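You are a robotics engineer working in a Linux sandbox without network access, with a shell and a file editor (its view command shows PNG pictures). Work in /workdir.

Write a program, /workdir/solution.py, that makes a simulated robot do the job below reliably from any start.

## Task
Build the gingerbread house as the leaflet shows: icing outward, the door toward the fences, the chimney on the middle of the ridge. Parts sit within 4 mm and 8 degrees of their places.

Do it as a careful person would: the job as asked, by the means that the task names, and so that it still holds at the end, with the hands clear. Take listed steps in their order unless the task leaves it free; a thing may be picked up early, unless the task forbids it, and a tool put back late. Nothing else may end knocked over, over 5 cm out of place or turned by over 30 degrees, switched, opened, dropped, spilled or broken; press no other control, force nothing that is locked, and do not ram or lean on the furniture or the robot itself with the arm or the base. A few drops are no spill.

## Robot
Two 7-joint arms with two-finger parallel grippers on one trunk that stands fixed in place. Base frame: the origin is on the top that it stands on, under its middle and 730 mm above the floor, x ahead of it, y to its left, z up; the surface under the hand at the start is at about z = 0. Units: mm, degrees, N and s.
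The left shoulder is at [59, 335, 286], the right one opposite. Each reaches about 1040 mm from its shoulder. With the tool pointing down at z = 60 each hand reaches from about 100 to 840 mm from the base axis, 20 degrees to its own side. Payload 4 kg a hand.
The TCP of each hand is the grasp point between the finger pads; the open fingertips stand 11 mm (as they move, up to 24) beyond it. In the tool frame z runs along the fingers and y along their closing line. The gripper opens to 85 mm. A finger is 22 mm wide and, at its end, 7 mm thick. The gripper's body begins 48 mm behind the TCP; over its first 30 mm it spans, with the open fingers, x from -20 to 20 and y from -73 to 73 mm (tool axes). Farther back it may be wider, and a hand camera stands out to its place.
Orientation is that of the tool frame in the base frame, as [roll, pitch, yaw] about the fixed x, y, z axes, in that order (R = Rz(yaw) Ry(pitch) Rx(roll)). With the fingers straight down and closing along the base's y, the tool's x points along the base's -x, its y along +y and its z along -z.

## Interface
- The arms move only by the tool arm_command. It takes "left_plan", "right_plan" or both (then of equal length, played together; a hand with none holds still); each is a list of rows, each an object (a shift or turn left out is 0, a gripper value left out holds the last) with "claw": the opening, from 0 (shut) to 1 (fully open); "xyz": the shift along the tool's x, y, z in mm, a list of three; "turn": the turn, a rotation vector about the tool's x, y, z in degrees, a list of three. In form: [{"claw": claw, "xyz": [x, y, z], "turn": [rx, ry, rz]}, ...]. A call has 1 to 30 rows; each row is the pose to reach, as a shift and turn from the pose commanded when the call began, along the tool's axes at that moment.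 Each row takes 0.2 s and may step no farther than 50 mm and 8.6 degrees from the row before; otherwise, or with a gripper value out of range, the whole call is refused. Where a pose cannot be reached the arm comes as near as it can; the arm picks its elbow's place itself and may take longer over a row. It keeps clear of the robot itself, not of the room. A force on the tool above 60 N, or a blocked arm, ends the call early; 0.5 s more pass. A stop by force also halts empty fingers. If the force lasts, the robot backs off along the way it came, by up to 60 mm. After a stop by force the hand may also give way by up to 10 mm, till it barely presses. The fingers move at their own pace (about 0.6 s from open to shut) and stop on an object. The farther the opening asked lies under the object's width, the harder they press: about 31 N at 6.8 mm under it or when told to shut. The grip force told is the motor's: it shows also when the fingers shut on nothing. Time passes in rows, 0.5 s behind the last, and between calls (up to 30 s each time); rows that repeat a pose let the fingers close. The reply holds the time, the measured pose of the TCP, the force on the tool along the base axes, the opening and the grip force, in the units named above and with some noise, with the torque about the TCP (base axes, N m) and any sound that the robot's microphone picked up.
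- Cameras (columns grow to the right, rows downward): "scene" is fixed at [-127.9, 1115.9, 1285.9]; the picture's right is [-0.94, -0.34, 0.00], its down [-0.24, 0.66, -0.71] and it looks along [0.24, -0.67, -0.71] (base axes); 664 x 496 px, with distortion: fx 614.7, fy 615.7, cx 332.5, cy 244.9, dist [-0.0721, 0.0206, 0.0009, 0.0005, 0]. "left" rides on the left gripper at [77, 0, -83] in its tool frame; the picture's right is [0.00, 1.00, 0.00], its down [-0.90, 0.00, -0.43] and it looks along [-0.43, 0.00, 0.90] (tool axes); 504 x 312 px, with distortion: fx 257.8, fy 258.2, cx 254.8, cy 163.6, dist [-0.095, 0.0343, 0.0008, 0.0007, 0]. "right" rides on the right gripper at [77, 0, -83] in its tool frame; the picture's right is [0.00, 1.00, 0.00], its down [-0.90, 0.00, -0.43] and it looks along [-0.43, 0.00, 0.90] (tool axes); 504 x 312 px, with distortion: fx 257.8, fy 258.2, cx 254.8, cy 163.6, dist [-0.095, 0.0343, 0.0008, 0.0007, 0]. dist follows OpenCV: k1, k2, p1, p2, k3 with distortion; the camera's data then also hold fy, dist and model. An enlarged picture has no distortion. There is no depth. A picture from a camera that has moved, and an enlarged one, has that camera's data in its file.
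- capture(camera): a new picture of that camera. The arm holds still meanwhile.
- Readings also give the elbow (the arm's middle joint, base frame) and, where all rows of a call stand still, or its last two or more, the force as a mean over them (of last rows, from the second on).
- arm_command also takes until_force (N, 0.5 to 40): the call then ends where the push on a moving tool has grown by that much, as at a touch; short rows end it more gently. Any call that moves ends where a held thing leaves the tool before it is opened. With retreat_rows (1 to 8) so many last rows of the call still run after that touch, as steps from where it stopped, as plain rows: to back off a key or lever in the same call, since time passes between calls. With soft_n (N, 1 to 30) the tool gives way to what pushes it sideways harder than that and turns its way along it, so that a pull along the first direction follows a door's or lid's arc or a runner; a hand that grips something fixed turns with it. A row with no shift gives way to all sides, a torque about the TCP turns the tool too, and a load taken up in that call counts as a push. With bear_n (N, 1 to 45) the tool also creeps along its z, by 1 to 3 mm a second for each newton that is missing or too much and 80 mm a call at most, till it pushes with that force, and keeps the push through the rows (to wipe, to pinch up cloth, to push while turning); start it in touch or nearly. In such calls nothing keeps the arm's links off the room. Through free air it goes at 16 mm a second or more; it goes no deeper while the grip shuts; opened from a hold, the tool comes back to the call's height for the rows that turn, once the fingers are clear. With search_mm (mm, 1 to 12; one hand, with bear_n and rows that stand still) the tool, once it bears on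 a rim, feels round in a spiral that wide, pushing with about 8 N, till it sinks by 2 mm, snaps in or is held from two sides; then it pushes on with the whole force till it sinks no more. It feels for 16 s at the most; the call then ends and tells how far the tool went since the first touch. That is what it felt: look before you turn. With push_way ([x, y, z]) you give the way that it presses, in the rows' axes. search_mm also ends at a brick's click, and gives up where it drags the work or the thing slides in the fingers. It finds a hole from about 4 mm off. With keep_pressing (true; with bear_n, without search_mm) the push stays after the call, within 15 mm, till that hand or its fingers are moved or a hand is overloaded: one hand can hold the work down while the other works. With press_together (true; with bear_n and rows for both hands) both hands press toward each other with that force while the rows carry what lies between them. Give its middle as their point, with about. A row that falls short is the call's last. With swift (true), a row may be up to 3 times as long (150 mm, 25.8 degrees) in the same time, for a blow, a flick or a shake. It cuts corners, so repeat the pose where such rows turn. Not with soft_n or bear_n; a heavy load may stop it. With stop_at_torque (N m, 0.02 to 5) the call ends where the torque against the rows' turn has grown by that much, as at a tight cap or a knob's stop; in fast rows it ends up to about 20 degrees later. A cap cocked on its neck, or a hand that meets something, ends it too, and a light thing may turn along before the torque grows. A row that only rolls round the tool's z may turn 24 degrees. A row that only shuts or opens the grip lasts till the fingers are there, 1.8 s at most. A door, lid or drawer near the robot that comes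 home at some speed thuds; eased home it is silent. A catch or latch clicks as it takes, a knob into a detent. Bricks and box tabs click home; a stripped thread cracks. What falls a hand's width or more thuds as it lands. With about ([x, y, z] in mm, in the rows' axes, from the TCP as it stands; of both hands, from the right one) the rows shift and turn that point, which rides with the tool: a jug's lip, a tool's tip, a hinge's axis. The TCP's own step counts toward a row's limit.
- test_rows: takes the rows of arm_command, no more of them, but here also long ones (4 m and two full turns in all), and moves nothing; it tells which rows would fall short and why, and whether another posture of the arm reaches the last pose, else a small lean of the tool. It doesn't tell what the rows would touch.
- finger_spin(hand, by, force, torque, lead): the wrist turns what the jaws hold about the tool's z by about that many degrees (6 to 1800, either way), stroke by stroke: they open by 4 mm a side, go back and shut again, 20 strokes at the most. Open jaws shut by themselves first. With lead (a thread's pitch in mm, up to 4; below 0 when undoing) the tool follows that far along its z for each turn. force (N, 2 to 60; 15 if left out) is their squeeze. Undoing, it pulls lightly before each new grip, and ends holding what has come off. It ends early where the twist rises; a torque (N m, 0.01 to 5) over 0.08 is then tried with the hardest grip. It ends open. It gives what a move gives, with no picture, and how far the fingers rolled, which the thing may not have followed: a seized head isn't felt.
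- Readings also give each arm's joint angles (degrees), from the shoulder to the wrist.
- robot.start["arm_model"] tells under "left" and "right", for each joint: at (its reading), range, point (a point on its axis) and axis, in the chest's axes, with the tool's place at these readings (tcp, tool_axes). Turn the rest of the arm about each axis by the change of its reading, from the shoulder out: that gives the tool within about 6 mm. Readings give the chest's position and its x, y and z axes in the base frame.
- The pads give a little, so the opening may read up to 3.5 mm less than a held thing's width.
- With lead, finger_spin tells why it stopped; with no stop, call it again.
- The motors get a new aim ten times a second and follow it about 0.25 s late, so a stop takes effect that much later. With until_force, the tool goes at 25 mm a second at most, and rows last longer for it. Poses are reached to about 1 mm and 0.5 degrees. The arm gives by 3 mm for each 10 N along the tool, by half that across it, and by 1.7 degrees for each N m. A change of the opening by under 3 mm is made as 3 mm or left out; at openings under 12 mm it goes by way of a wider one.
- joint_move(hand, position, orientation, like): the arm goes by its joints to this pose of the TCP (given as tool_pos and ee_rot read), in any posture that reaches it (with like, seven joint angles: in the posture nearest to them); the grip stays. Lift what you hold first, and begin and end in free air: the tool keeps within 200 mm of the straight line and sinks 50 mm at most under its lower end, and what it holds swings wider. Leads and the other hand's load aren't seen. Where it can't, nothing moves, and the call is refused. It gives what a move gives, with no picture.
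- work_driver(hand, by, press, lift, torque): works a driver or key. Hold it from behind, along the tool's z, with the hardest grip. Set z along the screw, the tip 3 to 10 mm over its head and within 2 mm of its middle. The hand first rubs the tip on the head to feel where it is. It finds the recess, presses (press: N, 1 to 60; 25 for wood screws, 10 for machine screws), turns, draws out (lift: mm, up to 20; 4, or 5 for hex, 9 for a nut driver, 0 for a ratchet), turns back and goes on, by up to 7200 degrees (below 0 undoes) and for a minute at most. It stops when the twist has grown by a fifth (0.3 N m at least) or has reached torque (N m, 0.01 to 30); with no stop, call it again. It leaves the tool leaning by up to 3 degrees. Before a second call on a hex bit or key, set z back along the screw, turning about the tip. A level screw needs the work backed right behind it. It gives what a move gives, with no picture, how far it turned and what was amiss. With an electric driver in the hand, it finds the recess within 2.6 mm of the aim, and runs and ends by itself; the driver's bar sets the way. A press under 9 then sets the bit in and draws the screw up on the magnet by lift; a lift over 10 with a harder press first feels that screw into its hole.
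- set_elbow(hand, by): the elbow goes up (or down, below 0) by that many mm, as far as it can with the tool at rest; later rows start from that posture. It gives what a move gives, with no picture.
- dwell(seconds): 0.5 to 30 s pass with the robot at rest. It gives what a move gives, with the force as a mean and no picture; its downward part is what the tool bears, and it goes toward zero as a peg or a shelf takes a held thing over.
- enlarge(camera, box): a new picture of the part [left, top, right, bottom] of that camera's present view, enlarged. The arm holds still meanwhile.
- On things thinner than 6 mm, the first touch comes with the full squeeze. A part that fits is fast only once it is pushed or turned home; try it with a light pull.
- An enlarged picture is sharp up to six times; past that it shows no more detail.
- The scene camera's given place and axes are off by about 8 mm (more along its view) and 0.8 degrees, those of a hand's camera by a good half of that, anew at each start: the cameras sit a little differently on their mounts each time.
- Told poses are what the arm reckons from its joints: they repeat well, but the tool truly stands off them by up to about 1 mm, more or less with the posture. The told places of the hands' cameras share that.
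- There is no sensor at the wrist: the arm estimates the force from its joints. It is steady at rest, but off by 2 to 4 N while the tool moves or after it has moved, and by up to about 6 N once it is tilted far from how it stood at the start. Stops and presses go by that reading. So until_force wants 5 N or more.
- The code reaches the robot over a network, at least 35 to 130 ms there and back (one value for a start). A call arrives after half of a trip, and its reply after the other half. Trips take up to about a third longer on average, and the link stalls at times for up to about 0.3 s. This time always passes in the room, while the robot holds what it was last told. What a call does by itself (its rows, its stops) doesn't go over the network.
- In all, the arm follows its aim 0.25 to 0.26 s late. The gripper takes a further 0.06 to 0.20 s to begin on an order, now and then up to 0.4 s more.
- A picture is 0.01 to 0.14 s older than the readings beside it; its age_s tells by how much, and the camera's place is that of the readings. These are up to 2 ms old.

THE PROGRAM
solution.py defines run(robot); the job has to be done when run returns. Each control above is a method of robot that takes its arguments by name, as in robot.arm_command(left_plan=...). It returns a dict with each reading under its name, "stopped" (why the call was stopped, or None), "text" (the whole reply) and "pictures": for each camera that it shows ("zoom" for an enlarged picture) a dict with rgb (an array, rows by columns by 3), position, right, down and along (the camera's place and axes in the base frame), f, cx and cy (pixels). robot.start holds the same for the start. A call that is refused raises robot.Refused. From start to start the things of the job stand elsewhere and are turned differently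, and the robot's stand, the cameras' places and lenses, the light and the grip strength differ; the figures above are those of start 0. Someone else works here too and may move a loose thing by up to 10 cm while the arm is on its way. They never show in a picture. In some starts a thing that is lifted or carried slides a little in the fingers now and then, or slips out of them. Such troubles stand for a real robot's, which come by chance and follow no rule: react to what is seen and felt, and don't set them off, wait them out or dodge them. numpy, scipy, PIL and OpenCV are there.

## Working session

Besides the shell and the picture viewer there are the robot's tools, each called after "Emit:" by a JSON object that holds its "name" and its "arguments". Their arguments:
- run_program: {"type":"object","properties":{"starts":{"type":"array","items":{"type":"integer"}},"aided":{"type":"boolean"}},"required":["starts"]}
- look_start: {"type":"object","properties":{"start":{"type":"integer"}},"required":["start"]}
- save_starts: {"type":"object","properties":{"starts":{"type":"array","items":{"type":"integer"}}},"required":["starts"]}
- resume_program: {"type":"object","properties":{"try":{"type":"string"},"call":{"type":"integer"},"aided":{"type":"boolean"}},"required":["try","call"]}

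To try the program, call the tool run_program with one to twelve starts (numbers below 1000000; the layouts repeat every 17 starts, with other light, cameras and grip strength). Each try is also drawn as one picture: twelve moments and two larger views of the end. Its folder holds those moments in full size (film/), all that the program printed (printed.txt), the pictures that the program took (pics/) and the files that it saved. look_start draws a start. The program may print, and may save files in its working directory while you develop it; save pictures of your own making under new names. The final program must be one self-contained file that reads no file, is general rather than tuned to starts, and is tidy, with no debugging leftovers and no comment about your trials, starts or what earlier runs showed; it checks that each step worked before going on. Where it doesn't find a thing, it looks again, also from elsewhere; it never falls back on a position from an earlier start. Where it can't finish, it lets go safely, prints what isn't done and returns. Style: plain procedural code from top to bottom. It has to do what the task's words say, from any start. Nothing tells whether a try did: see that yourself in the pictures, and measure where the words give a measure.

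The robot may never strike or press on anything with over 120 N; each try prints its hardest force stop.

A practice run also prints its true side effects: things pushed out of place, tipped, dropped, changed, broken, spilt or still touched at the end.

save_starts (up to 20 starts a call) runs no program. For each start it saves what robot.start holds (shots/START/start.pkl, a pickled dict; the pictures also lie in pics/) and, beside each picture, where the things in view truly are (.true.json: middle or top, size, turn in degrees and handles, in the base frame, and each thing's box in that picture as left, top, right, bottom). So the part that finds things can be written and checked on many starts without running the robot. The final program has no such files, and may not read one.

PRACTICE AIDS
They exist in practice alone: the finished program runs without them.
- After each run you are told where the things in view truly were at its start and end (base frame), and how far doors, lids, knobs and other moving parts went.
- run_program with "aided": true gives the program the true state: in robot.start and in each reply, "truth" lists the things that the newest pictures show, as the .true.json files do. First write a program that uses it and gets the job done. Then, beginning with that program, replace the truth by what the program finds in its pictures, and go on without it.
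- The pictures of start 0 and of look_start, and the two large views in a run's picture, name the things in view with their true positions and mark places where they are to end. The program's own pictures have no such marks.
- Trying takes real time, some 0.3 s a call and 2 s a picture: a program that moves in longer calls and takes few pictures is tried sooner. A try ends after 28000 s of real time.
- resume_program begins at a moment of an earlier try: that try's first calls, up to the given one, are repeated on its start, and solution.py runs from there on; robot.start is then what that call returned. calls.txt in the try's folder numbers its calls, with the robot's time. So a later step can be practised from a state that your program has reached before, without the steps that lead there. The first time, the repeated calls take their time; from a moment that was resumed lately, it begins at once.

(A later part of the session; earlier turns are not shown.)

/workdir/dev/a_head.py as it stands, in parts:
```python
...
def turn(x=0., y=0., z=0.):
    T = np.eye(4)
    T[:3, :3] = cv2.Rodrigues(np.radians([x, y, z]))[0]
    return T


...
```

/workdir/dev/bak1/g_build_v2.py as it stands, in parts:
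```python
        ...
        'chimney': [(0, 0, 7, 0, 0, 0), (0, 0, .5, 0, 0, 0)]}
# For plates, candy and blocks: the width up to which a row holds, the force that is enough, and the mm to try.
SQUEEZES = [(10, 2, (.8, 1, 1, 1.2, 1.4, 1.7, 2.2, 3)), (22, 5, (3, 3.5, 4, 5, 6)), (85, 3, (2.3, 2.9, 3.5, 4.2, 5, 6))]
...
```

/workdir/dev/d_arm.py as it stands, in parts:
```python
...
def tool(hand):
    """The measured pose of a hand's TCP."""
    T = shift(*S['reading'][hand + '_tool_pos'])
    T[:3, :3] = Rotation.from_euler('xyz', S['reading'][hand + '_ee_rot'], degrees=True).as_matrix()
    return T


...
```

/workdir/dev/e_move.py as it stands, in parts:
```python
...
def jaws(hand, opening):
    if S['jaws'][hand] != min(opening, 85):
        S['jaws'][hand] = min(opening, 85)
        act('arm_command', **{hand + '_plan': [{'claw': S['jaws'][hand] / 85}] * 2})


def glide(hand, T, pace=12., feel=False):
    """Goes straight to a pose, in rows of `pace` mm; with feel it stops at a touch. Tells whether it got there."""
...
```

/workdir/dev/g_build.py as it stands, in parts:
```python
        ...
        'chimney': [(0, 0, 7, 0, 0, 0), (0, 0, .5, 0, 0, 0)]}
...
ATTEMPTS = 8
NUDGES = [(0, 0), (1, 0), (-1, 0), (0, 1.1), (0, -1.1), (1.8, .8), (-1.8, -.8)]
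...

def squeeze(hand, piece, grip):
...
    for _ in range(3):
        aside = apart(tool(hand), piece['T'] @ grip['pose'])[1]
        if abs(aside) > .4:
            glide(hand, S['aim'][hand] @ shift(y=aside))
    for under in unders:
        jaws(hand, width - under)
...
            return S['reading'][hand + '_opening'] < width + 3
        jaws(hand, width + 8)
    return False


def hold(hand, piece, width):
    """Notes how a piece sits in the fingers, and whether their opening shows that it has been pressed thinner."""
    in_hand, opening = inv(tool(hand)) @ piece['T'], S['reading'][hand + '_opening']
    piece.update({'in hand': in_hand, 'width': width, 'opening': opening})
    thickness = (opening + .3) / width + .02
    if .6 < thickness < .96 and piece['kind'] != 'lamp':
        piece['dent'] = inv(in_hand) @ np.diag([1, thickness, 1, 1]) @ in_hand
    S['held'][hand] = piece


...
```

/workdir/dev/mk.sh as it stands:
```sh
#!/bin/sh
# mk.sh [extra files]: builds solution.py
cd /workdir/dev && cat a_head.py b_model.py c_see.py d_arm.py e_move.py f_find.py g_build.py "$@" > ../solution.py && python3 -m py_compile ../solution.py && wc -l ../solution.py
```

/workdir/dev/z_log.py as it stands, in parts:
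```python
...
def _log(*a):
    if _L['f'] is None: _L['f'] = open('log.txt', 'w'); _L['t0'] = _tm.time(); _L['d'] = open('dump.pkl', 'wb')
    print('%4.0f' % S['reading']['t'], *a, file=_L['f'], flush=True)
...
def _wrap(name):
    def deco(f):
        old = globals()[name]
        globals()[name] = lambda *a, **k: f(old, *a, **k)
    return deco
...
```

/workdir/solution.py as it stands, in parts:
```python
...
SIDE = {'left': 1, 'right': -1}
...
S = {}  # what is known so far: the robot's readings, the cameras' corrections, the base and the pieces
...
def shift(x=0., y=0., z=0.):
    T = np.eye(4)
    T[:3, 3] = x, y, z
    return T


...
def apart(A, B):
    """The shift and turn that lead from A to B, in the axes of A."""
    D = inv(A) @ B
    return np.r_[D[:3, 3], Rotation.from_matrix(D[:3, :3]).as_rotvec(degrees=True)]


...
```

```bash
cd /workdir && cp dev/g_build.py dev/bak1/g_build_v2.py && python3 - <<'E'
p = 'dev/g_build.py'; s = open(p).read()
a = s.index('# For plates, candy and blocks'); b = s.index('ATTEMPTS = 8')
s = s[:a] + '''PINCHES = (.8, 1, 1, 1.2, 1.4, 1.7, 2.2, 3)
''' + s[b:]
a = s.index('def squeeze('); b = s.index('def hold(')
s = s[:a] + '''def squeeze(hand, piece, grip):
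    """Grips a piece evenly, a plate lightly and a block firmly, short of what dents it. Tells whether that worked."""
    width = grip['width'] * np.linalg.norm((piece['dent'] @ grip['pose'])[:3, 1])
    firm = 2.5 + .06 * width
    least, most, unders = (2, 15, PINCHES) if width < 10 else (4, 24, (firm, 1.9 * firm))
    for _ in range(3):
        aside = apart(tool(hand), piece['T'] @ grip['pose'])[1]
        if abs(aside) > .4:
            glide(hand, S['aim'][hand] @ shift(y=aside))
    for under in unders:
        jaws(hand, width - under)
        if least < S['reading'][hand + '_grasp_force'] < most:
            return S['reading'][hand + '_opening'] < width + 3
        jaws(hand, width + 8)
    return False


''' + s[b:]
open(p, 'w').write(s)
E
cat >> dev/z_log.py <<'E'
@_wrap('let_go')
def _(old, hand, width):
    f = lambda: ' '.join('%.1f/%.1f' % (S['reading'][h + '_opening'], S['reading'][h + '_grasp_force']) for h in SIDE)
    a = f()
    try: old(hand, width)
    finally: _log('  let go', hand, a, '>', f())
E
grep -n "let_go" dev/z_log.py; dev/mk.sh z_log.py; python3 -c "
import ast,sys; ast.parse(open('/workdir/solution.py').read())"; grep -n SQUEEZES solution.py; sed -n 135,167p dev/d_arm.py; grep -n "def act" -A22 dev/e_move.py
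```

```text
118:@_wrap('let_go')
1937 ../solution.py
152:def act(control, **arguments):
153-    """Calls a control, takes in the readings, and sees that nothing has left the fingers. Tells why it stopped."""
154-    try:
155-        reading = S['reading'] = getattr(S['robot'], control)(**arguments)
156-    except S['robot'].Refused as refusal:
157-        raise Refusal(str(refusal))
158-    for hand, piece in list(S['held'].items()):
159-        piece['T'] = tool(hand) @ piece['in hand']
160-        slack = reading[hand + '_grasp_force'] < 1 and reading[hand + '_opening'] < piece['opening'] - .2
161-        if slack or 'left the tool' in (reading['stopped'] or ''):
162-            del S['held'][hand]
163-            piece['last seen'], piece['T'], S['aim'] = piece['T'], None, {h: tool(h) for h in SIDE}
164-            raise Hitch('it slipped out of the fingers')
165-    return reading['stopped']
166-
167-
168-def jaws(hand, opening):
169-    if S['jaws'][hand] != min(opening, 85):
170-        S['jaws'][hand] = min(opening, 85)
171-        act('arm_command', **{hand + '_plan': [{'claw': S['jaws'][hand] / 85}] * 2})
172-
173-
174-def glide(hand, T, pace=12., feel=False):
```

```bash
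cd /workdir && python3 - <<'E'
p = 'dev/d_arm.py'; s = open(p).read()
old = '''        slack = reading[hand + '_grasp_force'] < 1 and reading[hand + '_opening'] < piece['opening'] - .2
        if slack or 'left the tool' in (reading['stopped'] or ''):
'''
new = '''        force, narrower = reading[hand + '_grasp_force'], reading[hand + '_opening'] < piece['opening'] - .2
        if (force < 1 and narrower) or (force < 2 and 'left the tool' in (reading['stopped'] or '')):
'''
assert old in s
open(p, 'w').write(s.replace(old, new))
E
sed -n 191,215p dev/d_arm.py; dev/mk.sh z_log.py; python3 -m pyflakes solution.py 2>/dev/null | head; cat dev/t.py | head -30
```

```text
1937 ../solution.py
import sys, pickle, time
src=''.join(open('/workdir/dev/'+f).read() for f in ('a_head.py','b_model.py','c_see.py','d_arm.py','e_move.py','f_find.py','g_build.py'))
exec(compile(src,'sol','exec'))
np.set_printoptions(precision=2,suppress=True,linewidth=180)
def reset():
    S['mount']={h:np.zeros(6) for h in SIDE}; S['balance']={h:np.ones(3,np.float32) for h in SIDE}
def views_of(s):
    V=pickle.load(open(f'/workdir/runs/008_start{s}/views.pkl','rb')); out=[]
    for x in V:
        S['reading']=x['reading']; v=make_view(x['pic'],x['hand'],np.vstack([arm_balls(h) for h in SIDE]+[STAND])); v['tag']=x['tag']; v['truth']=x['truth']; v['zoom']='dist' not in x['pic']; out.append(v)
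    return out
KIND={'door gable':'door gable','window gable':'window gable','gingerbread wall':'wall','gingerbread fir':'fir','gingerbread fence':'fence','gingerbread roof':'roof','gingerbread chimney':'chimney','candy lamp':'lamp','slotted base':'base'}
def true_parts(views):
    out={}
    for v in views:
        for t in v['truth']:
            k=KIND.get(t['name'])
            if k: out[(k,tuple(t['centre']))]=t
    res=[]
    for (k,c),t in out.items():
        if k=='base': T=shift(c[0],c[1],34)
        elif k in('roof','chimney'): T=shift(*c)@turn(z=t['yaw'])@(turn(z=90) if k=='chimney' else np.eye(4))@shift(*-MODELS[k]['mid'])
        else: T=shift(c[0]+(2 if k=='door gable' else 0),c[1],12)
        res.append((k,T,t))
    return res
def draw(view,items,solids=[],crop=None,found=True):
    im=view['image'][...,::-1].copy(); pts=[]
    z=1
    for kind,T in items:
        rows=match(kind,T,view,solids,1.5)Traceback (most recent call last):
  File "<stdin>", line 8, in <module>
AssertionError
```

Emit:
{"name": "run_program", "arguments": {"starts": [169,3025,2021,3009,3014,2016], "aided": true}}

```text
start 169: the program ran to its end; ended at 861 s after 545 calls; force stops 0; side effects: none; picture: runs/047_start169/film.png
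truly, at the start (base frame, mm): door gable middle [470.0, 290.0, 76.0], turned -90.0 degrees; window gable middle [472.0, -250.0, 76.0], turned -90.0 degrees; gingerbread wall middle [412.0, 280.0, 49.0], turned -90.0 degrees; gingerbread wall middle [412.0, -240.0, 49.0], turned -90.0 degrees; gingerbread fir middle [357.0, 340.0, 53.0], turned -90.0 degrees; gingerbread fir middle [357.0, -300.0, 53.0], turned -90.0 degrees; gingerbread fence middle [357.0, 230.0, 32.0], turned -90.0 degrees; gingerbread fence middle [357.0, -190.0, 32.0], turned -90.0 degrees; gingerbread roof middle [237.0, 287.0, 25.0], turned 40.0 degrees; gingerbread roof middle [204.0, -209.0, 24.0], turned 168.0 degrees; gingerbread chimney middle [185.0, 427.0, 17.0], turned 155.0 degrees; candy lamp middle [267.0, -335.0, 50.0], turned -90.0 degrees; gingerbread leaflet middle [642.0, 61.0, 133.0], turned -81.0 degrees; slotted base middle [332.0, 20.0, 23.0], turned -90.0 degrees; pastry board middle [357.0, 20.0, 13.0], turned -90.0 degrees; red t-shirt middle [669.0, -267.0, 31.0], its own corners (two of the hem, then the upper outer ends) [[646.0, -296.0, 1.0], [654.0, -232.0, 1.0], [645.0, -180.0, 1.0], [707.0, -306.0, 1.0]], the middle of its top edge [681.0, -245.0, 58.0], 20% lying open
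truly, at the end (base frame, mm): door gable middle [316.0, 20.0, 84.0], turned -90.0 degrees; window gable middle [417.0, 20.0, 84.0], turned 90.0 degrees; gingerbread wall middle [367.0, -36.0, 57.0], turned 0.0 degrees; gingerbread fir middle [282.0, 118.0, 61.0], turned -90.0 degrees; gingerbread fir middle [282.0, -78.0, 61.0], turned -90.0 degrees; gingerbread fence middle [245.0, 75.0, 40.0], turned -90.0 degrees; gingerbread fence middle [245.0, -35.0, 40.0], turned -90.0 degrees; gingerbread roof middle [367.0, 64.0, 127.0], turned 90.0 degrees; gingerbread roof middle [367.0, -24.0, 127.0], turned 90.0 degrees; gingerbread chimney middle [367.0, 20.0, 170.0], turned 90.0 degrees; candy lamp middle [279.0, 60.0, 58.0], turned 33.0 degrees
truly, parts that move: top right linen drawer slides from 0 (shut) to 304 (open) mm: 0 at the start, 0 to 0 on the way, 0 at the end
The house is built.

start 3025: the program ran to its end; ended at 1030 s after 627 calls; force stops 0; side effects: none; picture: runs/047_start3025/film.png
truly, at the start (base frame, mm): door gable middle [470.0, 290.0, 76.0], turned -90.0 degrees; window gable middle [472.0, -250.0, 76.0], turned -90.0 degrees; gingerbread wall middle [412.0, 280.0, 49.0], turned -90.0 degrees; gingerbread wall middle [412.0, -240.0, 49.0], turned -90.0 degrees; gingerbread fir middle [357.0, 340.0, 53.0], turned -90.0 degrees; gingerbread fir middle [357.0, -300.0, 53.0], turned -90.0 degrees; gingerbread fence middle [357.0, 230.0, 32.0], turned -90.0 degrees; gingerbread fence middle [357.0, -190.0, 32.0], turned -90.0 degrees; gingerbread roof middle [237.0, 287.0, 25.0], turned 40.0 degrees; gingerbread roof middle [204.0, -209.0, 24.0], turned 168.0 degrees; gingerbread chimney middle [185.0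, 427.0, 17.0], turned 155.0 degrees; candy lamp middle [267.0, -335.0, 50.0], turned -90.0 degrees; red t-shirt middle [669.0, -267.0, 31.0], its own corners (two of the hem, then the upper outer ends) [[646.0, -296.0, 1.0], [654.0, -233.0, 1.0], [645.0, -180.0, 1.0], [707.0, -306.0, 1.0]], the middle of its top edge [681.0, -245.0, 58.0], 20% lying open; gingerbread leaflet middle [642.0, 61.0, 133.0], turned -81.0 degrees; slotted base middle [332.0, 20.0, 23.0], turned -90.0 degrees; pastry board middle [357.0, 20.0, 13.0], turned -90.0 degrees
truly, at the end (base frame, mm): door gable middle [315.0, 21.0, 84.0], turned -90.0 degrees; window gable middle [417.0, 21.0, 84.0], turned 90.0 degrees; gingerbread wall middle [368.0, -36.0, 57.0], turned 0.0 degrees; gingerbread fir middle [282.0, 117.0, 61.0], turned -90.0 degrees; gingerbread fir middle [282.0, -78.0, 61.0], turned -90.0 degrees; gingerbread fence middle [245.0, 74.0, 40.0], turned -90.0 degrees; gingerbread fence middle [245.0, -35.0, 40.0], turned -90.0 degrees; gingerbread roof middle [367.0, 65.0, 127.0], turned 90.0 degrees; gingerbread roof middle [364.0, -23.0, 127.0], turned -90.0 degrees; gingerbread chimney middle [366.0, 21.0, 170.0], turned 91.0 degrees; candy lamp middle [279.0, 60.0, 58.0], turned 32.0 degrees
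truly, parts that move: top right linen drawer slides from 0 (shut) to 304 (open) mm: 0 at the start, 0 to 0 on the way, 0 at the end
right roof: it has turned too far in the fingers
The house is built.

start 2021: the program ran to its end; ended at 910 s after 568 calls; force stops 0; side effects: none; picture: runs/047_start2021/film.png
truly, at the start (base frame, mm): door gable middle [470.0, 240.0, 76.0], turned -90.0 degrees; window gable middle [472.0, -300.0, 76.0], turned -90.0 degrees; gingerbread wall middle [412.0, 230.0, 49.0], turned -90.0 degrees; gingerbread wall middle [412.0, -290.0, 49.0], turned -90.0 degrees; gingerbread fir middle [357.0, 290.0, 53.0], turned -90.0 degrees; gingerbread fir middle [357.0, -350.0, 53.0], turned -90.0 degrees; gingerbread fence middle [357.0, 180.0, 32.0], turned -90.0 degrees; gingerbread fence middle [357.0, -240.0, 32.0], turned -90.0 degrees; gingerbread roof middle [222.0, 196.0, 25.0], turned -81.0 degrees; gingerbread roof middle [267.0, -265.0, 25.0], turned 0.0 degrees; gingerbread chimney middle [231.0, 357.0, 36.0], turned 103.0 degrees; candy lamp middle [267.0, -385.0, 50.0], turned -90.0 degrees; gingerbread leaflet middle [632.0, 83.0, 133.0], turned -96.0 degrees; slotted base middle [332.0, -30.0, 23.0], turned -90.0 degrees; pastry board middle [357.0, -30.0, 13.0], turned -90.0 degrees; red t-shirt middle [669.0, -317.0, 31.0], its own corners (two of the hem, then the upper outer ends) [[646.0, -346.0, 1.0], [654.0, -283.0, 1.0], [645.0, -230.0, 1.0], [707.0, -356.0, 1.0]], the middle of its top edge [681.0, -295.0, 58.0], 20% lying open
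truly, at the end (base frame, mm): door gable middle [316.0, -30.0, 84.0], turned -90.0 degrees; window gable middle [417.0, -30.0, 84.0], turned 90.0 degrees; gingerbread wall middle [367.0, 26.0, 57.0], turned 180.0 degrees; gingerbread wall middle [368.0, -86.0, 57.0], turned 0.0 degrees; gingerbread fir middle [282.0, 68.0, 61.0], turned -90.0 degrees; gingerbread fir middle [282.0, -128.0, 61.0], turned -91.0 degrees; gingerbread fence middle [245.0, -85.0, 40.0], turned -90.0 degrees; gingerbread roof middle [367.0, 14.0, 127.0], turned -90.0 degrees; gingerbread roof middle [366.0, -74.0, 127.0], turned 90.0 degrees; gingerbread chimney middle [367.0, -30.0, 170.0], turned 90.0 degrees; spider plant middle [590.0, 636.0, 376.0], turned -90.0 degrees
truly, parts that move: top right linen drawer slides from 0 (shut) to 304 (open) mm: 0 at the start, 0 to 0 on the way, 0 at the end
The house is built.

start 3009: the program ran to its end; ended at 906 s after 550 calls; force stops 0; side effects: none; picture: runs/047_start3009/film.png
truly, at the start (base frame, mm): door gable middle [470.0, 240.0, 76.0], turned -90.0 degrees; window gable middle [472.0, -300.0, 76.0], turned -90.0 degrees; gingerbread wall middle [412.0, 230.0, 49.0], turned -90.0 degrees; gingerbread wall middle [412.0, -290.0, 49.0], turned -90.0 degrees; gingerbread fir middle [357.0, 290.0, 53.0], turned -90.0 degrees; gingerbread fir middle [357.0, -350.0, 53.0], turned -90.0 degrees; gingerbread fence middle [357.0, 180.0, 32.0], turned -90.0 degrees; gingerbread fence middle [357.0, -240.0, 32.0], turned -90.0 degrees; gingerbread roof middle [220.0, 216.0, 25.0], turned 135.0 degrees; gingerbread roof middle [220.0, -282.0, 25.0], turned -8.0 degrees; gingerbread chimney middle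 [181.0, 346.0, 17.0], turned 172.0 degrees; candy lamp middle [267.0, -385.0, 50.0], turned -90.0 degrees; gingerbread leaflet middle [640.0, 44.0, 133.0], turned -97.0 degrees; slotted base middle [332.0, -30.0, 23.0], turned -90.0 degrees; pastry board middle [357.0, -30.0, 13.0], turned -90.0 degrees; red t-shirt middle [669.0, -317.0, 31.0], its own corners (two of the hem, then the upper outer ends) [[646.0, -346.0, 1.0], [654.0, -283.0, 1.0], [645.0, -230.0, 1.0], [707.0, -356.0, 1.0]], the middle of its top edge [681.0, -295.0, 58.0], 20% lying open
truly, at the end (base frame, mm): door gable middle [315.0, -30.0, 84.0], turned -90.0 degrees; window gable middle [417.0, -30.0, 84.0], turned 90.0 degrees; gingerbread wall middle [367.0, -86.0, 57.0], turned 0.0 degrees; gingerbread fir middle [282.0, 69.0, 61.0], turned -90.0 degrees; gingerbread fir middle [282.0, -128.0, 61.0], turned -90.0 degrees; gingerbread fence middle [245.0, 25.0, 40.0], turned -90.0 degrees; gingerbread fence middle [245.0, -85.0, 40.0], turned -90.0 degrees; gingerbread roof middle [367.0, 14.0, 127.0], turned 90.0 degrees; gingerbread roof middle [367.0, -74.0, 127.0], turned -90.0 degrees; gingerbread chimney middle [367.0, -30.0, 170.0], turned 90.0 degrees; candy lamp middle [279.0, 10.0, 58.0], turned 30.0 degrees; spider plant middle [590.0, 636.0, 376.0], turned -90.0 degrees
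truly, parts that move: top right linen drawer slides from 0 (shut) to 304 (open) mm: 0 at the start, 0 to 0 on the way, 0 at the end
The house is built.

start 3014: the program ran to its end; ended at 904 s after 537 calls; force stops 0; side effects: none; picture: runs/047_start3014/film.png
truly, at the start (base frame, mm): door gable middle [420.0, 240.0, 76.0], turned -90.0 degrees; window gable middle [422.0, -300.0, 76.0], turned -90.0 degrees; gingerbread wall middle [362.0, 230.0, 49.0], turned -90.0 degrees; gingerbread wall middle [362.0, -290.0, 49.0], turned -90.0 degrees; gingerbread fir middle [307.0, 290.0, 53.0], turned -90.0 degrees; gingerbread fir middle [307.0, -350.0, 53.0], turned -90.0 degrees; gingerbread fence middle [307.0, 180.0, 32.0], turned -90.0 degrees; gingerbread fence middle [307.0, -240.0, 32.0], turned -90.0 degrees; gingerbread roof middle [162.0, 184.0, 25.0], turned 9.0 degrees; gingerbread roof middle [217.0, -265.0, 25.0], turned 0.0 degrees; gingerbread chimney middle [132.0, 284.0, 17.0], turned -135.0 degrees; candy lamp middle [217.0, -385.0, 50.0], turned -90.0 degrees; red t-shirt middle [619.0, -317.0, 31.0], its own corners (two of the hem, then the upper outer ends) [[596.0, -346.0, 1.0], [604.0, -283.0, 1.0], [595.0, -230.0, 1.0], [657.0, -356.0, 1.0]], the middle of its top edge [631.0, -295.0, 58.0], 20% lying open; gingerbread leaflet middle [596.0, 60.0, 133.0], turned -91.0 degrees; slotted base middle [282.0, -30.0, 23.0], turned -90.0 degrees; pastry board middle [307.0, -30.0, 13.0], turned -90.0 degrees
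truly, at the end (base frame, mm): door gable middle [266.0, -30.0, 84.0], turned -90.0 degrees; window gable middle [367.0, -30.0, 84.0], turned 90.0 degrees; gingerbread wall middle [317.0, 26.0, 57.0], turned 180.0 degrees; gingerbread wall middle [317.0, -86.0, 57.0], turned 0.0 degrees; gingerbread fir middle [232.0, 68.0, 61.0], turned -90.0 degrees; gingerbread fir middle [232.0, -128.0, 61.0], turned -90.0 degrees; gingerbread fence middle [195.0, 25.0, 40.0], turned -90.0 degrees; gingerbread fence middle [195.0, -85.0, 40.0], turned 90.0 degrees; gingerbread roof middle [317.0, 14.0, 127.0], turned 90.0 degrees; gingerbread roof middle [317.0, -74.0, 127.0], turned 90.0 degrees; gingerbread chimney middle [317.0, -30.0, 170.0], turned 90.0 degrees; spider plant middle [540.0, 636.0, 376.0], turned -90.0 degrees
truly, parts that move: top right linen drawer slides from 0 (shut) to 304 (open) mm: 0 at the start, 0 to 0 on the way, 0 at the end
The house is built.

start 2016: the program ran to its end; ended at 897 s after 545 calls; force stops 0; side effects: none; picture: runs/047_start2016/film.png
truly, at the start (base frame, mm): door gable middle [470.0, 240.0, 76.0], turned -90.0 degrees; window gable middle [472.0, -300.0, 76.0], turned -90.0 degrees; gingerbread wall middle [412.0, 230.0, 49.0], turned -90.0 degrees; gingerbread wall middle [412.0, -290.0, 49.0], turned -90.0 degrees; gingerbread fir middle [357.0, 290.0, 53.0], turned -90.0 degrees; gingerbread fir middle [357.0, -350.0, 53.0], turned -90.0 degrees; gingerbread fence middle [357.0, 180.0, 32.0], turned -90.0 degrees; gingerbread fence middle [357.0, -240.0, 32.0], turned -90.0 degrees; gingerbread roof middle [197.0, 199.0, 23.0], turned -123.0 degrees; gingerbread roof middle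 [198.0, -254.0, 23.0], turned -22.0 degrees; gingerbread chimney middle [172.0, 368.0, 17.0], turned -20.0 degrees; candy lamp middle [267.0, -385.0, 50.0], turned -90.0 degrees; gingerbread leaflet middle [654.0, 37.0, 133.0], turned -93.0 degrees; slotted base middle [332.0, -30.0, 23.0], turned -90.0 degrees; pastry board middle [357.0, -30.0, 13.0], turned -90.0 degrees; red t-shirt middle [669.0, -317.0, 31.0], its own corners (two of the hem, then the upper outer ends) [[646.0, -346.0, 1.0], [654.0, -282.0, 1.0], [645.0, -230.0, 1.0], [707.0, -356.0, 1.0]], the middle of its top edge [681.0, -295.0, 58.0], 20% lying open
truly, at the end (base frame, mm): door gable middle [315.0, -30.0, 84.0], turned -90.0 degrees; window gable middle [417.0, -29.0, 84.0], turned 90.0 degrees; gingerbread wall middle [367.0, -86.0, 57.0], turned 0.0 degrees; gingerbread fir middle [282.0, 68.0, 61.0], turned -91.0 degrees; gingerbread fir middle [282.0, -128.0, 61.0], turned -90.0 degrees; gingerbread fence middle [245.0, 25.0, 40.0], turned -90.0 degrees; gingerbread fence middle [245.0, -85.0, 40.0], turned -90.0 degrees; gingerbread roof middle [367.0, 14.0, 127.0], turned -90.0 degrees; gingerbread roof middle [368.0, -74.0, 127.0], turned 90.0 degrees; gingerbread chimney middle [367.0, -30.0, 170.0], turned -90.0 degrees; candy lamp middle [279.0, 10.0, 58.0], turned 30.0 degrees; spider plant middle [590.0, 636.0, 376.0], turned -90.0 degrees
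truly, parts that move: top right linen drawer slides from 0 (shut) to 304 (open) mm: 0 at the start, 0 to 0 on the way, 0 at the end
The house is built.
```

```bash
cd /workdir && for f in runs/047*/log.txt; do awk -v f=$f '/== /{n=$3" "$4; c=(n~/roof|chimney|lamp/)} c&&/squeeze|HITCH|left the tool/{print substr(f,15,4), n, $0} (n~/chimney/)&&/let go/{print substr(f,15,4), n, $0}' $f; done | sed 's/  */ /g; s/aside [^ ]* //' | cut -c1-130 | grep -v "lamp\|roof" ; for f in runs/047*/log.txt; do awk '/== /{n=$3" "$4} (n~/roof|lamp/)&&/squeeze/{printf "%s ", $NF}' $f; echo; done; sed -n '/== right roof/,/== chimney/p' runs/047_start3025/log.txt | sed 's/  */ /g' | cut -c1-200
```

```text
169/ chimney call 498 squeeze True 26.0 21.9:24.9/12.5
169/ chimney call 500 HITCH it found no way there; nothing moved
169/ chimney call 533 squeeze True 34.5 29.9:33.9/14.9
169/ chimney call 535 let go left 25.5/14.2 33.9/14.9 > 38.1/0.1 33.3/12.1
169/ chimney call 568 let go right 85.1/0.1 32.8/12.5 > 85.1/0.1 46.8/0.2
2016 chimney call 534 squeeze True 26.0 21.9:24.9/7.7
2016 chimney call 562 squeeze True 34.5 29.9:33.9/8.3
2016 chimney call 564 let go left 25.2/9.0 33.9/8.3 > 37.7/0.1 33.1/6.5
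2016 chimney call 590 let go right 85.3/0.1 33.1/6.5 > 85.3/0.0 46.4/0.2
2021 chimney call 582 squeeze True 28.5 24.3:27.1/11.5
2021 chimney call 599 let go right 85.1/0.1 27.1/11.3 > 85.1/0.0 40.5/0.1
3009 chimney call 544 squeeze True 26.0 21.9:24.9/10.8
3009 chimney call 580 squeeze True 34.5 29.9:33.6/14.4
3009 chimney call 583 let go right 33.6/14.4 25.6/13.5 > 33.2/13.5 38.0/0.0
3009 chimney call 605 let go left 32.9/13.3 85.1/0.1 > 47.1/0.1 85.1/0.1
3014 chimney call 524 squeeze True 47 41.7:44.8/6.9
3014 chimney call 555 squeeze True 28.5 24.3:28.4/8.8
3014 chimney call 557 let go right 28.4/8.8 45.6/8.8 > 27.2/6.7 58.9/0.0
3014 chimney call 574 let go left 27.2/6.9 84.8/0.1 > 40.8/0.0 84.8/0.0
3025 chimney call 606 squeeze True 26.0 21.9:24.5/14.7
3025 chimney call 608 HITCH it found no way there; nothing moved
3025 chimney call 625 HITCH it found no way there; nothing moved
3025 chimney call 629 HITCH it found no way there; nothing moved
3025 chimney call 631 HITCH it found no way there; nothing moved
3025 chimney call 643 squeeze True 34.5 29.9:33.5/16.3
3025 chimney call 645 let go left 25.2/16.3 33.5/16.3 > 38.5/0.1 32.4/12.0
3025 chimney call 675 let go right 85.3/0.2 32.4/12.0 > 85.3/0.0 46.4/0.1
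17.2:19.6/12.1 17.2:19.9/11.4 13.5:16.8/10.8 
17.2:20.0/6.5 17.2:20.0/7.9 13.5:16.8/6.8 
17.2:20.0/12.9 17.2:20.0/12.4 13.5:16.8/15.4 
17.2:19.9/10.0 17.2:19.9/9.2 13.5:16.7/11.8 
17.2:20.0/8.0 17.2:20.0/6.6 13.5:16.8/7.8 
17.2:19.4/14.8 17.2:19.4/13.4 13.5:16.9/15.1 
 414 == right roof call 244 real 530
 426 confirm True v[106, 107] n1 sure 0.89 moved [ 0.4 0.3 -0.1 0.1 -0.1 -0.1] true [204, -209, 24] yaw 168 tilt 12 err [-0.2 0.1 0.1]
 426 grip left w 21 lean 0 yaw -12
 439 still True v108 [-0.1 0.1 0. -0. 0.1 -0. ] true [204, -209, 24] yaw 168 tilt 12 err [-0.1 -0. 0.2]
 442 still True v109 [-1.4 -0.7 0.1 0.3 -0.1 0.2] true [204, -209, 24] yaw 168 tilt 12 err [1.4 0.4 0.6]
 444 squeeze True 21 aside -0.8>0.0 17.2:19.4/13.4
 457 held v[110, 111] n21 sure 0.43 moved [ 1.9 -0.1 2.1 -0.5 -4.3 -0.3] | goal [-16.2 -0.4 25. -0.6 -4.4 -0.3] true [366, -25, 156] yaw 90 tilt 40 err [ 0.3 -1.4 1.8]
 457 HITCH it has turned too far in the fingers
 483 held v[112, 113] n21 sure 0.57 moved [ 2.8 0.3 -1.1 -2.4 -5.3 1.7] | goal [-15.4 0.8 21.1 -2.5 -5.3 1.4] true [366, -24, 154] yaw -90 tilt 36 err [ 1.9 -0.2 0.4]
 489 held v[114, 115] n21 sure 0.58 moved [-1.1 0.2 1.2 0.8 2. -0.4] | goal [-4.2 0.1 5.4 0.9 2. -0.6] true [365, -23, 132] yaw -92 tilt 41 err [ 1.5 -1. 2.2]
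 492 held v[116, 117] n21 sure 0.56 moved [-1.2 0.1 0.2 0.3 0.6 0.1] | goal [-3.4 -0. 4.3 0.4 0.5 0.2] true [365, -23, 130] yaw -91 tilt 39 err [ 1.5 -0.7 3.1]
 495 held v[118, 119] n21 sure 0.55 moved [ 0. -0.3 0.4 0.3 0.5 -0. ] | goal [-1.7 -0.4 4.3 0.1 0.5 -0.2] true [365, -24, 129] yaw -92 tilt 39 err [ 1.1 -1. 3. ]
 495 lined True [ 0.8 -0.4 0.3 0.1 0.5 -0.2]
 499 held v[120, 121] n21 sure 0.51 moved [-0.8 -0.4 0.8 0.1 1.1 0.2] | goal [-1.8 -0.6 3.1 0.4 1.6 0. ] true [365, -24, 127] yaw -91 tilt 40 err [ 0.9 -0.3 4. ]
 499 sink right roof False [-1.3 -0.6 2.7 0.4 1.6 0. ] 13.6
 503 held v[122, 123] n21 sure 0.61 moved [ 1.5 0.5 -1.7 -0.6 -0.6 0.3] | goal [-2. -0.2 3.3 -0.3 1. 0.2] true [365, -24, 130] yaw -91 tilt 40 err [ 1.4 -0.1 1.3]
 506 held v[124, 125] n21 sure 0.57 moved [-0.9 -0.1 1.2 0.2 0.2 -0.1] | goal [-2.4 -0.3 5.4 0.1 0.2 -0.3] true [365, -25, 130] yaw -92 tilt 39 err [ 1.2 -0.1 3.3]
 510 held v[126, 127] n21 sure 0.55 moved [-0.2 -0.4 0.2 0.2 0.2 0. ] | goal [-2.2 -0.4 4.6 0.4 0.4 -0.2] true [365, -24, 129] yaw -91 tilt 39 err [ 1. -0.8 3.5]
 513 held v[128, 129] n21 sure 0.52 moved [-0.9 -0.1 0.1 0.3 0.6 0.1] | goal [-2. 0. 5. 0.5 0.6 0.3] true [366, -25, 129] yaw -91 tilt 39 err [ 0.5 -0.1 3.7]
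 513 lined True [-0.5 0. 1. 0.5 0.6 0.3]
 513 #300 arm_command ['stopped in row 3 (left hand): the force on the tool changed by as much as was asked; the commanded pose now li']
 517 held v[130, 131] n21 sure 0.54 moved [-0.9 -0.2 1. 0.1 1.2 0.1] | goal [-2.7 0.1 3.9 0.5 1.8 0.4] true [366, -24, 128] yaw -90 tilt 40 err [ 0.6 -0.2 4.1]
 517 sink right roof False [-2.2 0.1 3.5 0.5 1.8 0.4] 13.7
 521 held v[132, 133] n21 sure 0.62 moved [ 2.9 1. -2.3 -1.1 -1.7 0.4] | goal [-0.2 0.9 3.2 -0.7 -0. 0.9] true [366, -25, 129] yaw -90 tilt 40 err [ 1.6 -0.4 1.2]
 524 held v[134, 135] n21 sure 0.57 moved [-1.5 -0.3 1.1 0.7 1.2 -0.2] | goal [-5.2 -0.5 5.3 0.7 1.2 -0.2] true [365, -23, 132] yaw -91 tilt 40 err [ 0.9 -0.1 2.9]
 527 held v[136, 137] n21 sure 0.64 moved [ 1.6 0.3 -0.8 -0.7 -1. 0.1] | goal [-1.7 0.3 3.5 -0.9 -0.9 0.3] true [365, -24, 130] yaw -91 tilt 39 err [ 2.1 -0.2 1.6]
 531 held v[138, 139] n21 sure 0.63 moved [-0.5 0.4 0.4 -0.1 0.3 -0. ] | goal [-3.9 0. 4.3 -0.1 0.3 0.2] true [365, -23, 132] yaw -91 tilt 40 err [ 1.6 -0.3 1.5]
 531 lined True [-0.4 0. 0.3 -0.1 0.3 0.2]
 535 held v[140, 141] n21 sure 0.60 moved [-0.6 -0.8 0.2 0. 0.6 -0.2] | goal [-2.7 -0.4 1.8 -0.1 0.9 0. ] true [365, -22, 128] yaw -91 tilt 40 err [ 1.1 -0.7 2.6]
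 535 sink right roof False [-2.2 -0.4 1.4 -0.1 0.9 0. ] 13.5
 538 held v[142, 143] n21 sure 0.51 moved [-1. -0.2 1.2 0.7 0.4 0.2] | goal [-5.3 -0.9 5.6 0.6 1.4 0.2] true [365, -23, 132] yaw -91 tilt 40 err [ 0.6 -0.1 3.1]
 542 held v[144, 145] n21 sure 0.53 moved [-0.4 -0.1 -0. 0.2 0.4 0.1] | goal [-3. 1.2 4.5 0.3 0.6 -0.1] true [367, -24, 129] yaw -91 tilt 39 err [ 0.7 -0.1 4. ]
 542 lined True [-0.5 0.1 0.5 0.3 0.6 -0.1]
 542 #324 arm_command ['stopped in row 3 (left hand): the force on the tool changed by as much as was asked; the commanded pose now li']
 546 held v[146, 147] n21 sure 0.58 moved [ 0.4 -0. -0.5 0. 0.8 0.5] | goal [-1.6 1.6 2.3 0.3 1.4 0.4] true [367, -24, 127] yaw -91 tilt 40 err [1.1 0.1 3.3]
 546 sink right roof False [-1.1 1.6 1.9 0.3 1.4 0.4] 13.6
 549 held v[148, 149] n21 sure 0.56 moved [-0.7 -0.1 0.7 0.3 0.3 -0. ] | goal [-3.1 1.5 3.7 0.6 1.6 0.3] true [367, -24, 128] yaw -91 tilt 40 err [0.9 0.3 4.3]
 552 held v[150, 151] n21 sure 0.64 moved [ 1.7 0.5 -1.1 -1. -1.1 0. ] | goal [-1. -0.9 3.2 -0.8 -0.8 0. ] true [364, -24, 129] yaw -91 tilt 39 err [ 1.9 -0.5 1.8]
 556 held v[152, 153] n21 sure 0.59 moved [ 0.2 -0.1 -0.3 -0.5 1.5 -0.4] | goal [-2.9 -1.1 4.3 -0.6 1.3 -0.5] true [364, -23, 131] yaw -91 tilt 40 err [ 1.6 -1.2 1.7]
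 559 held v[154, 155] n21 sure 0.59 moved [-0.9 0.1 0.7 0.9 -0.4 0.5] | goal [-3.3 -1. 4.5 1. -0.4 0.6] true [364, -23, 130] yaw -90 tilt 38 err [ 1.4 -0.7 3.3]
 559 lined True [-0.8 0.1 0.5 1. -0.4 0.6]
 563 held v[156, 157] n21 sure 0.55 moved [-0.8 -0.6 0.3 -0.3 1.9 0.1] | goal [-1.9 -1.2 1.9 0.7 1.4 0.7] true [364, -23, 127] yaw -90 tilt 40 err [ 1.2 -0.5 3.1]
 563 sink right roof True [-1.4 -1.2 1.5 0.7 1.4 0.7] 13.8
 569 let go left 19.4/13.8 85.3/0.0 > 32.8/0.0 85.3/0.1
 571 sits right roof True [2.2 2.6] v[158, 159] n1 sure 0.68 moved [ 1.1 -1.4 -1.4 -3.2 -0.9 -1.2] true [364, -23, 127] yaw -90 tilt 40 err [ 0.6 -0.2 1.5]
 571 == chimney call 346 real 812
```

```bash
cd /workdir && cat dev/show.py | head -40; for r in 036_start3025 047_start3025 047_start2021 047_start169 047_start3009 047_start2016; do echo $r; sed -n '/== left roof/,/== chimney/p' runs/$r/log.txt | sed 's/  */ /g' | awk '/squeeze/{printf "\n  %s :", $NF} /held/{for(i=1;i<=NF;i++) if($i=="sure") printf " %s", $(i+1)}' | cut -c1-100; echo; done
```

```text
exec(open('/workdir/dev/t.py').read())
show(sys.argv[1],[int(a) for a in sys.argv[2:]],size=380)
036_start3025

  18.0:20.2/9.9 : 0.85 0.86 0.85
  18.0:20.2/8.6 : 0.89 0.88 0.89

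047_start3025

  17.2:19.4/14.8 : 0.72 0.70 0.69
  17.2:19.4/13.4 : 0.43 0.57 0.58 0.56 0.55 0.51 0.61 0.57 0.55 0.52 0.54 0.62 0.57 0.64 0.63 0.60 0

047_start2021

  17.2:20.0/12.9 : 0.78 0.79 0.77
  17.2:20.0/12.4 : 0.87 0.87 0.88

047_start169

  17.2:19.6/12.1 : 0.85 0.85 0.85
  17.2:19.9/11.4 : 0.91 0.91 0.90

047_start3009

  17.2:19.9/10.0 : 0.88 0.89 0.88
  17.2:19.9/9.2 : 0.86 0.85 0.84

047_start2016

  17.2:20.0/6.5 : 0.89 0.87 0.89
  17.2:20.0/7.9 : 0.89 0.88 0.88
```

```bash
cd /workdir && python3 dev/show.py 047_start3025 110 111 120 121 2>&1 | tail -3; sed -n 30,80p dev/t.py; sed -n 95,110p dev/f_find.py
```

```text
        rows=match(kind,T,view,solids,1.5)
        if not len(rows): continue
        px=project(view['K'],view['camera'],put(T,rows[:,:3]))[0]; e=misses(rows,T,view['K'],view['camera']); pts.append(np.c_[px,e,rows[:,7]])
    if not pts: return im if not crop else np.zeros((crop,crop,3),np.uint8)
    pts=np.vstack(pts); o=np.zeros(2)
    if crop:
        c=(pts[:,:2].max(0)+pts[:,:2].min(0))/2; h=np.ptp(pts[:,:2],axis=0).max()/2*1.15+10; z=crop/2/h; o=c-h
        im=cv2.warpAffine(im,np.array([[z,0,-o[0]*z],[0,z,-o[1]*z]]),(crop,crop),flags=cv2.INTER_CUBIC)
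    for u,w,e,s in pts:
        col=(255,0,255) if s<.1 else (0,255,0) if abs(e)<.5 else (255,255,0) if e>0 else (255,0,0)
        cv2.circle(im,(int((u-o[0])*z*16),int((w-o[1])*z*16)),20,col,-1,cv2.LINE_AA,4)
    return im
def sheet(ims,cols,name='/tmp/m.png'):
    ims=list(ims)+[ims[0]*0]*(-len(ims)%cols)
    cv2.imwrite(name,np.vstack([np.hstack(ims[i:i+cols]) for i in range(0,len(ims),cols)]))
def prepared(s):
    reset(); V=views_of(s); P=true_parts(V); B=[T for k,T,t in P if k=='base'][0]
    for h in SIDE:
        vs=[v for v in V if v['hand']==h and v['tag'] in('over','cal')]
        white_balance(h,vs,B)
        b,sh=calibrate(h,vs,B)
        for v in V:
            if v['hand']==h: v['camera']=v['told']@step_of(S['mount'][h])
    return V,P,B
def rack(k,T):
    w={'door gable':60,'window gable':60,'wall':45,'fence':35,'fir':9,'lamp':5}[k]
    s=block(oblong(-10,10,-w-7,w+7),0,14,WHITE,0); return (s,T@s['at'])
def all_solids(P,skip=None):
    return [x for kk,TT,t in P if TT is not skip for x in solids_of(kk,TT)]+[rack(kk,TT) for kk,TT,t in P if kk not in('base','roof','chimney')]
def why(hand,q,riding,solids,robot):
    b=arm_at(hand,q,riding); G=[room_gap(b),solid_gap(b,solids),ball_gap(b,robot)]
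    return ' '.join('%s %.0f(#%d/%d at %s)'%(n,g.min(),g.argmin(),len(riding),b[g.argmin(),:3].round().astype(int).tolist()) for n,g in zip(('room','solid','robot'),G) if g.min()<28)
def why_route(hand,T):
    start,end=np.array(S['reading'][hand+'_joint angles']),joints_for(hand,T)
    scene=riding_on(hand),standing(S['held'].get(hand)),rest_of_robot(hand)
    print('route',hand,start.round(),end.round(),tool(hand)[:3,3],T[:3,3]); print(' first',why(hand,start,*scene),'| last',why(hand,end,*scene))
    first,last=gaps(hand,[start,end],*scene)
    for height in [0,*range(120,540,80)]:
        raised=[joints_for(hand,shift(z=height-P[2,3])@P) for P in (tool(hand),T) if P[2,3]<height-15]
        if any(q is None for q in raised): print('  ',height,'no ik'); continue
        stops=[start,*raised,end]
        path=np.vstack([np.linspace(a,b,int(np.abs(b-a).max()/2.5)+2) for a,b in zip(stops,stops[1:])])
        need=np.minimum(np.minimum(first+.6*np.abs(path-start).max(1),last+.6*np.abs(path-end).max(1))-4,25)
        g=gaps(hand,path,*scene)-need; i=g.argmin(); print('  ',height,'%d/%d need %.0f'%(i,len(path),need[i]),why(hand,path[i],*scene))
def load(run):
    D=[]
    with open(f'/workdir/runs/{run}/dump.pkl','rb') as f:
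        while True:
            try: D.append(pickle.load(f))
            except Exception: break
    return D
    skin = moved_balls(T, MODELS[kind]['skin'])
    over_base = (np.abs(put(inv(S['base']), skin[:, :3])[:, :2]) < [100, 122]).all(1)
    return (over_base * (BOARD + 8) + skin[:, 3] - skin[:, 2]).max()


def best_fit(piece, starts, views, slack, about=None):
    """Fits a piece from one start after another until a fit is good. Gives the best pose and how sure it is."""
    kind, solids, best = piece['kind'], standing(piece), (None, -1.)
    for T in starts:
        T, share, count = fit(kind, T @ piece['dent'], views, solids, slack, about=about)
        sure = agreement(kind, T, views, solids, share) * soft(count, 5, 25) * soft(sunk(kind, T), 6, 2.5)
        if sure > best[1] + .1:
            best = T @ inv(piece['dent']), sure
        if best[1] > .65:
            break
    return best
```

View /tmp/m.png

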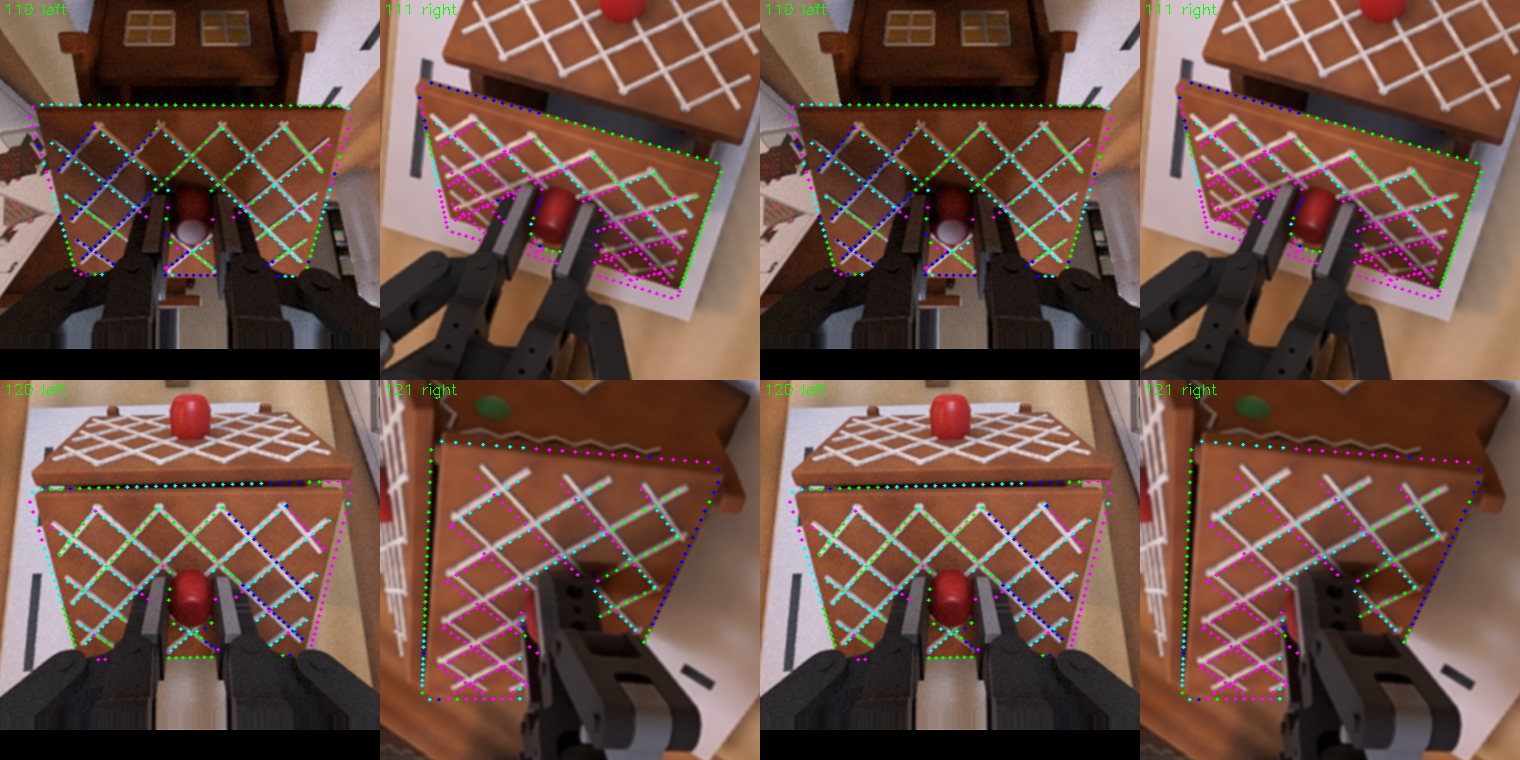

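```bash
cd /workdir && python3 - <<'E'
p = 'dev/e_move.py'; s = open(p).read()
old = '''        slack = reading[hand + '_grasp_force'] < 1 and reading[hand + '_opening'] < piece['opening'] - .2
        if slack or 'left the tool' in (reading['stopped'] or ''):
'''
new = '''        force, narrower = reading[hand + '_grasp_force'], reading[hand + '_opening'] < piece['opening'] - .2
        if (force < 1 and narrower) or (force < 2 and 'left the tool' in (reading['stopped'] or '')):
'''
assert old in s
open(p, 'w').write(s.replace(old, new))
p = 'dev/g_build.py'; s = open(p).read()
s = s.replace('PINCHES = (.8, 1, 1, 1.2, 1.4, 1.7, 2.2, 3)\n', '''# For plates, candy and ever wider blocks: the width up to which a row holds, the least and the most force that will
# do, and the mm under the width to ask in turn.
SQUEEZES = [(10, 2, 15, (.8, 1, 1, 1.2, 1.4, 1.7, 2.2, 3)), (22, 5, 15, (3, 3.5, 4, 5, 6)), (30, 4, 24, (3.9, 7.4)),
            (38, 4, 24, (4.4, 8.3)), (55, 4, 24, (5.4, 10)), (85, 4, 24, (7, 12))]
''')
old = '''    firm = 2.5 + .06 * width
    least, most, unders = (2, 15, PINCHES) if width < 10 else (4, 24, (firm, 1.9 * firm))
'''
assert old in s
s = s.replace(old, "    least, most, unders = next(row[1:] for row in SQUEEZES if width < row[0])\n")
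open(p, 'w').write(s)
E
sed -n 191,240p dev/e_move.py
```

```text
def follow(hand, stops):
    """Goes through some postures; a leg that the robot refuses is taken in halves."""
    for q in stops:
        now, T = np.array(S['reading'][hand + '_joint angles']), pose_of(hand, q)[0]
        try:
            stopped = act('joint_move', hand=hand, position=list(T[:3, 3]), like=list(q),
                          orientation=list(Rotation.from_matrix(T[:3, :3]).as_euler('xyz', degrees=True)))
        except Refusal:
            if np.abs(q - now).max() < 20:
                raise
            follow(hand, [(now + q) / 2, q])
            continue
        S['aim'][hand] = T
        if stopped or np.abs(apart(T, tool(hand))).max() > 5:
            S['aim'][hand] = tool(hand)
            raise Hitch('the arm was stopped on its way')


def park(hand, posture=PARKS[0]):
    """Takes a hand up and out of the other one's way, the other one first where that is in its way."""
    S['claimed'][OTHER[hand]] = []
    for mover in (hand, OTHER[hand], hand):
        T = pose_of(mover, [*posture, np.clip(S['reading'][mover + '_joint angles'][6], -150, 150)])[0]
        stops = [] if np.abs(apart(T, tool(mover))).max() < 15 else route(mover, T)
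        if stops is not None:
            follow(mover, stops)
            if mover == hand:
                return
    raise Hitch('no way to clear the %s hand' % hand)


def travel(hand, T):
    """Takes a hand to a pose by a free way, and the other hand out of that way if need be."""
    stops = route(hand, T)
    for posture in PARKS:
        if not stops and OTHER[hand] not in S['held']:
            park(OTHER[hand], posture)
            stops = route(hand, T)
    if not stops:
        raise Hitch('no free way for the %s hand' % hand)
    follow(hand, stops)


def claim(hand, poses, riding):
    """Keeps the other arm out of the room that this one needs at these poses."""
    room = np.vstack([arm_at(hand, joints_for(hand, T), riding) for T in poses])
    for posture in PARKS:
        if ball_gap(room, arm_balls(OTHER[hand])).min() < 30:
            park(OTHER[hand], posture)
    S['claimed'][hand] = [room]
```

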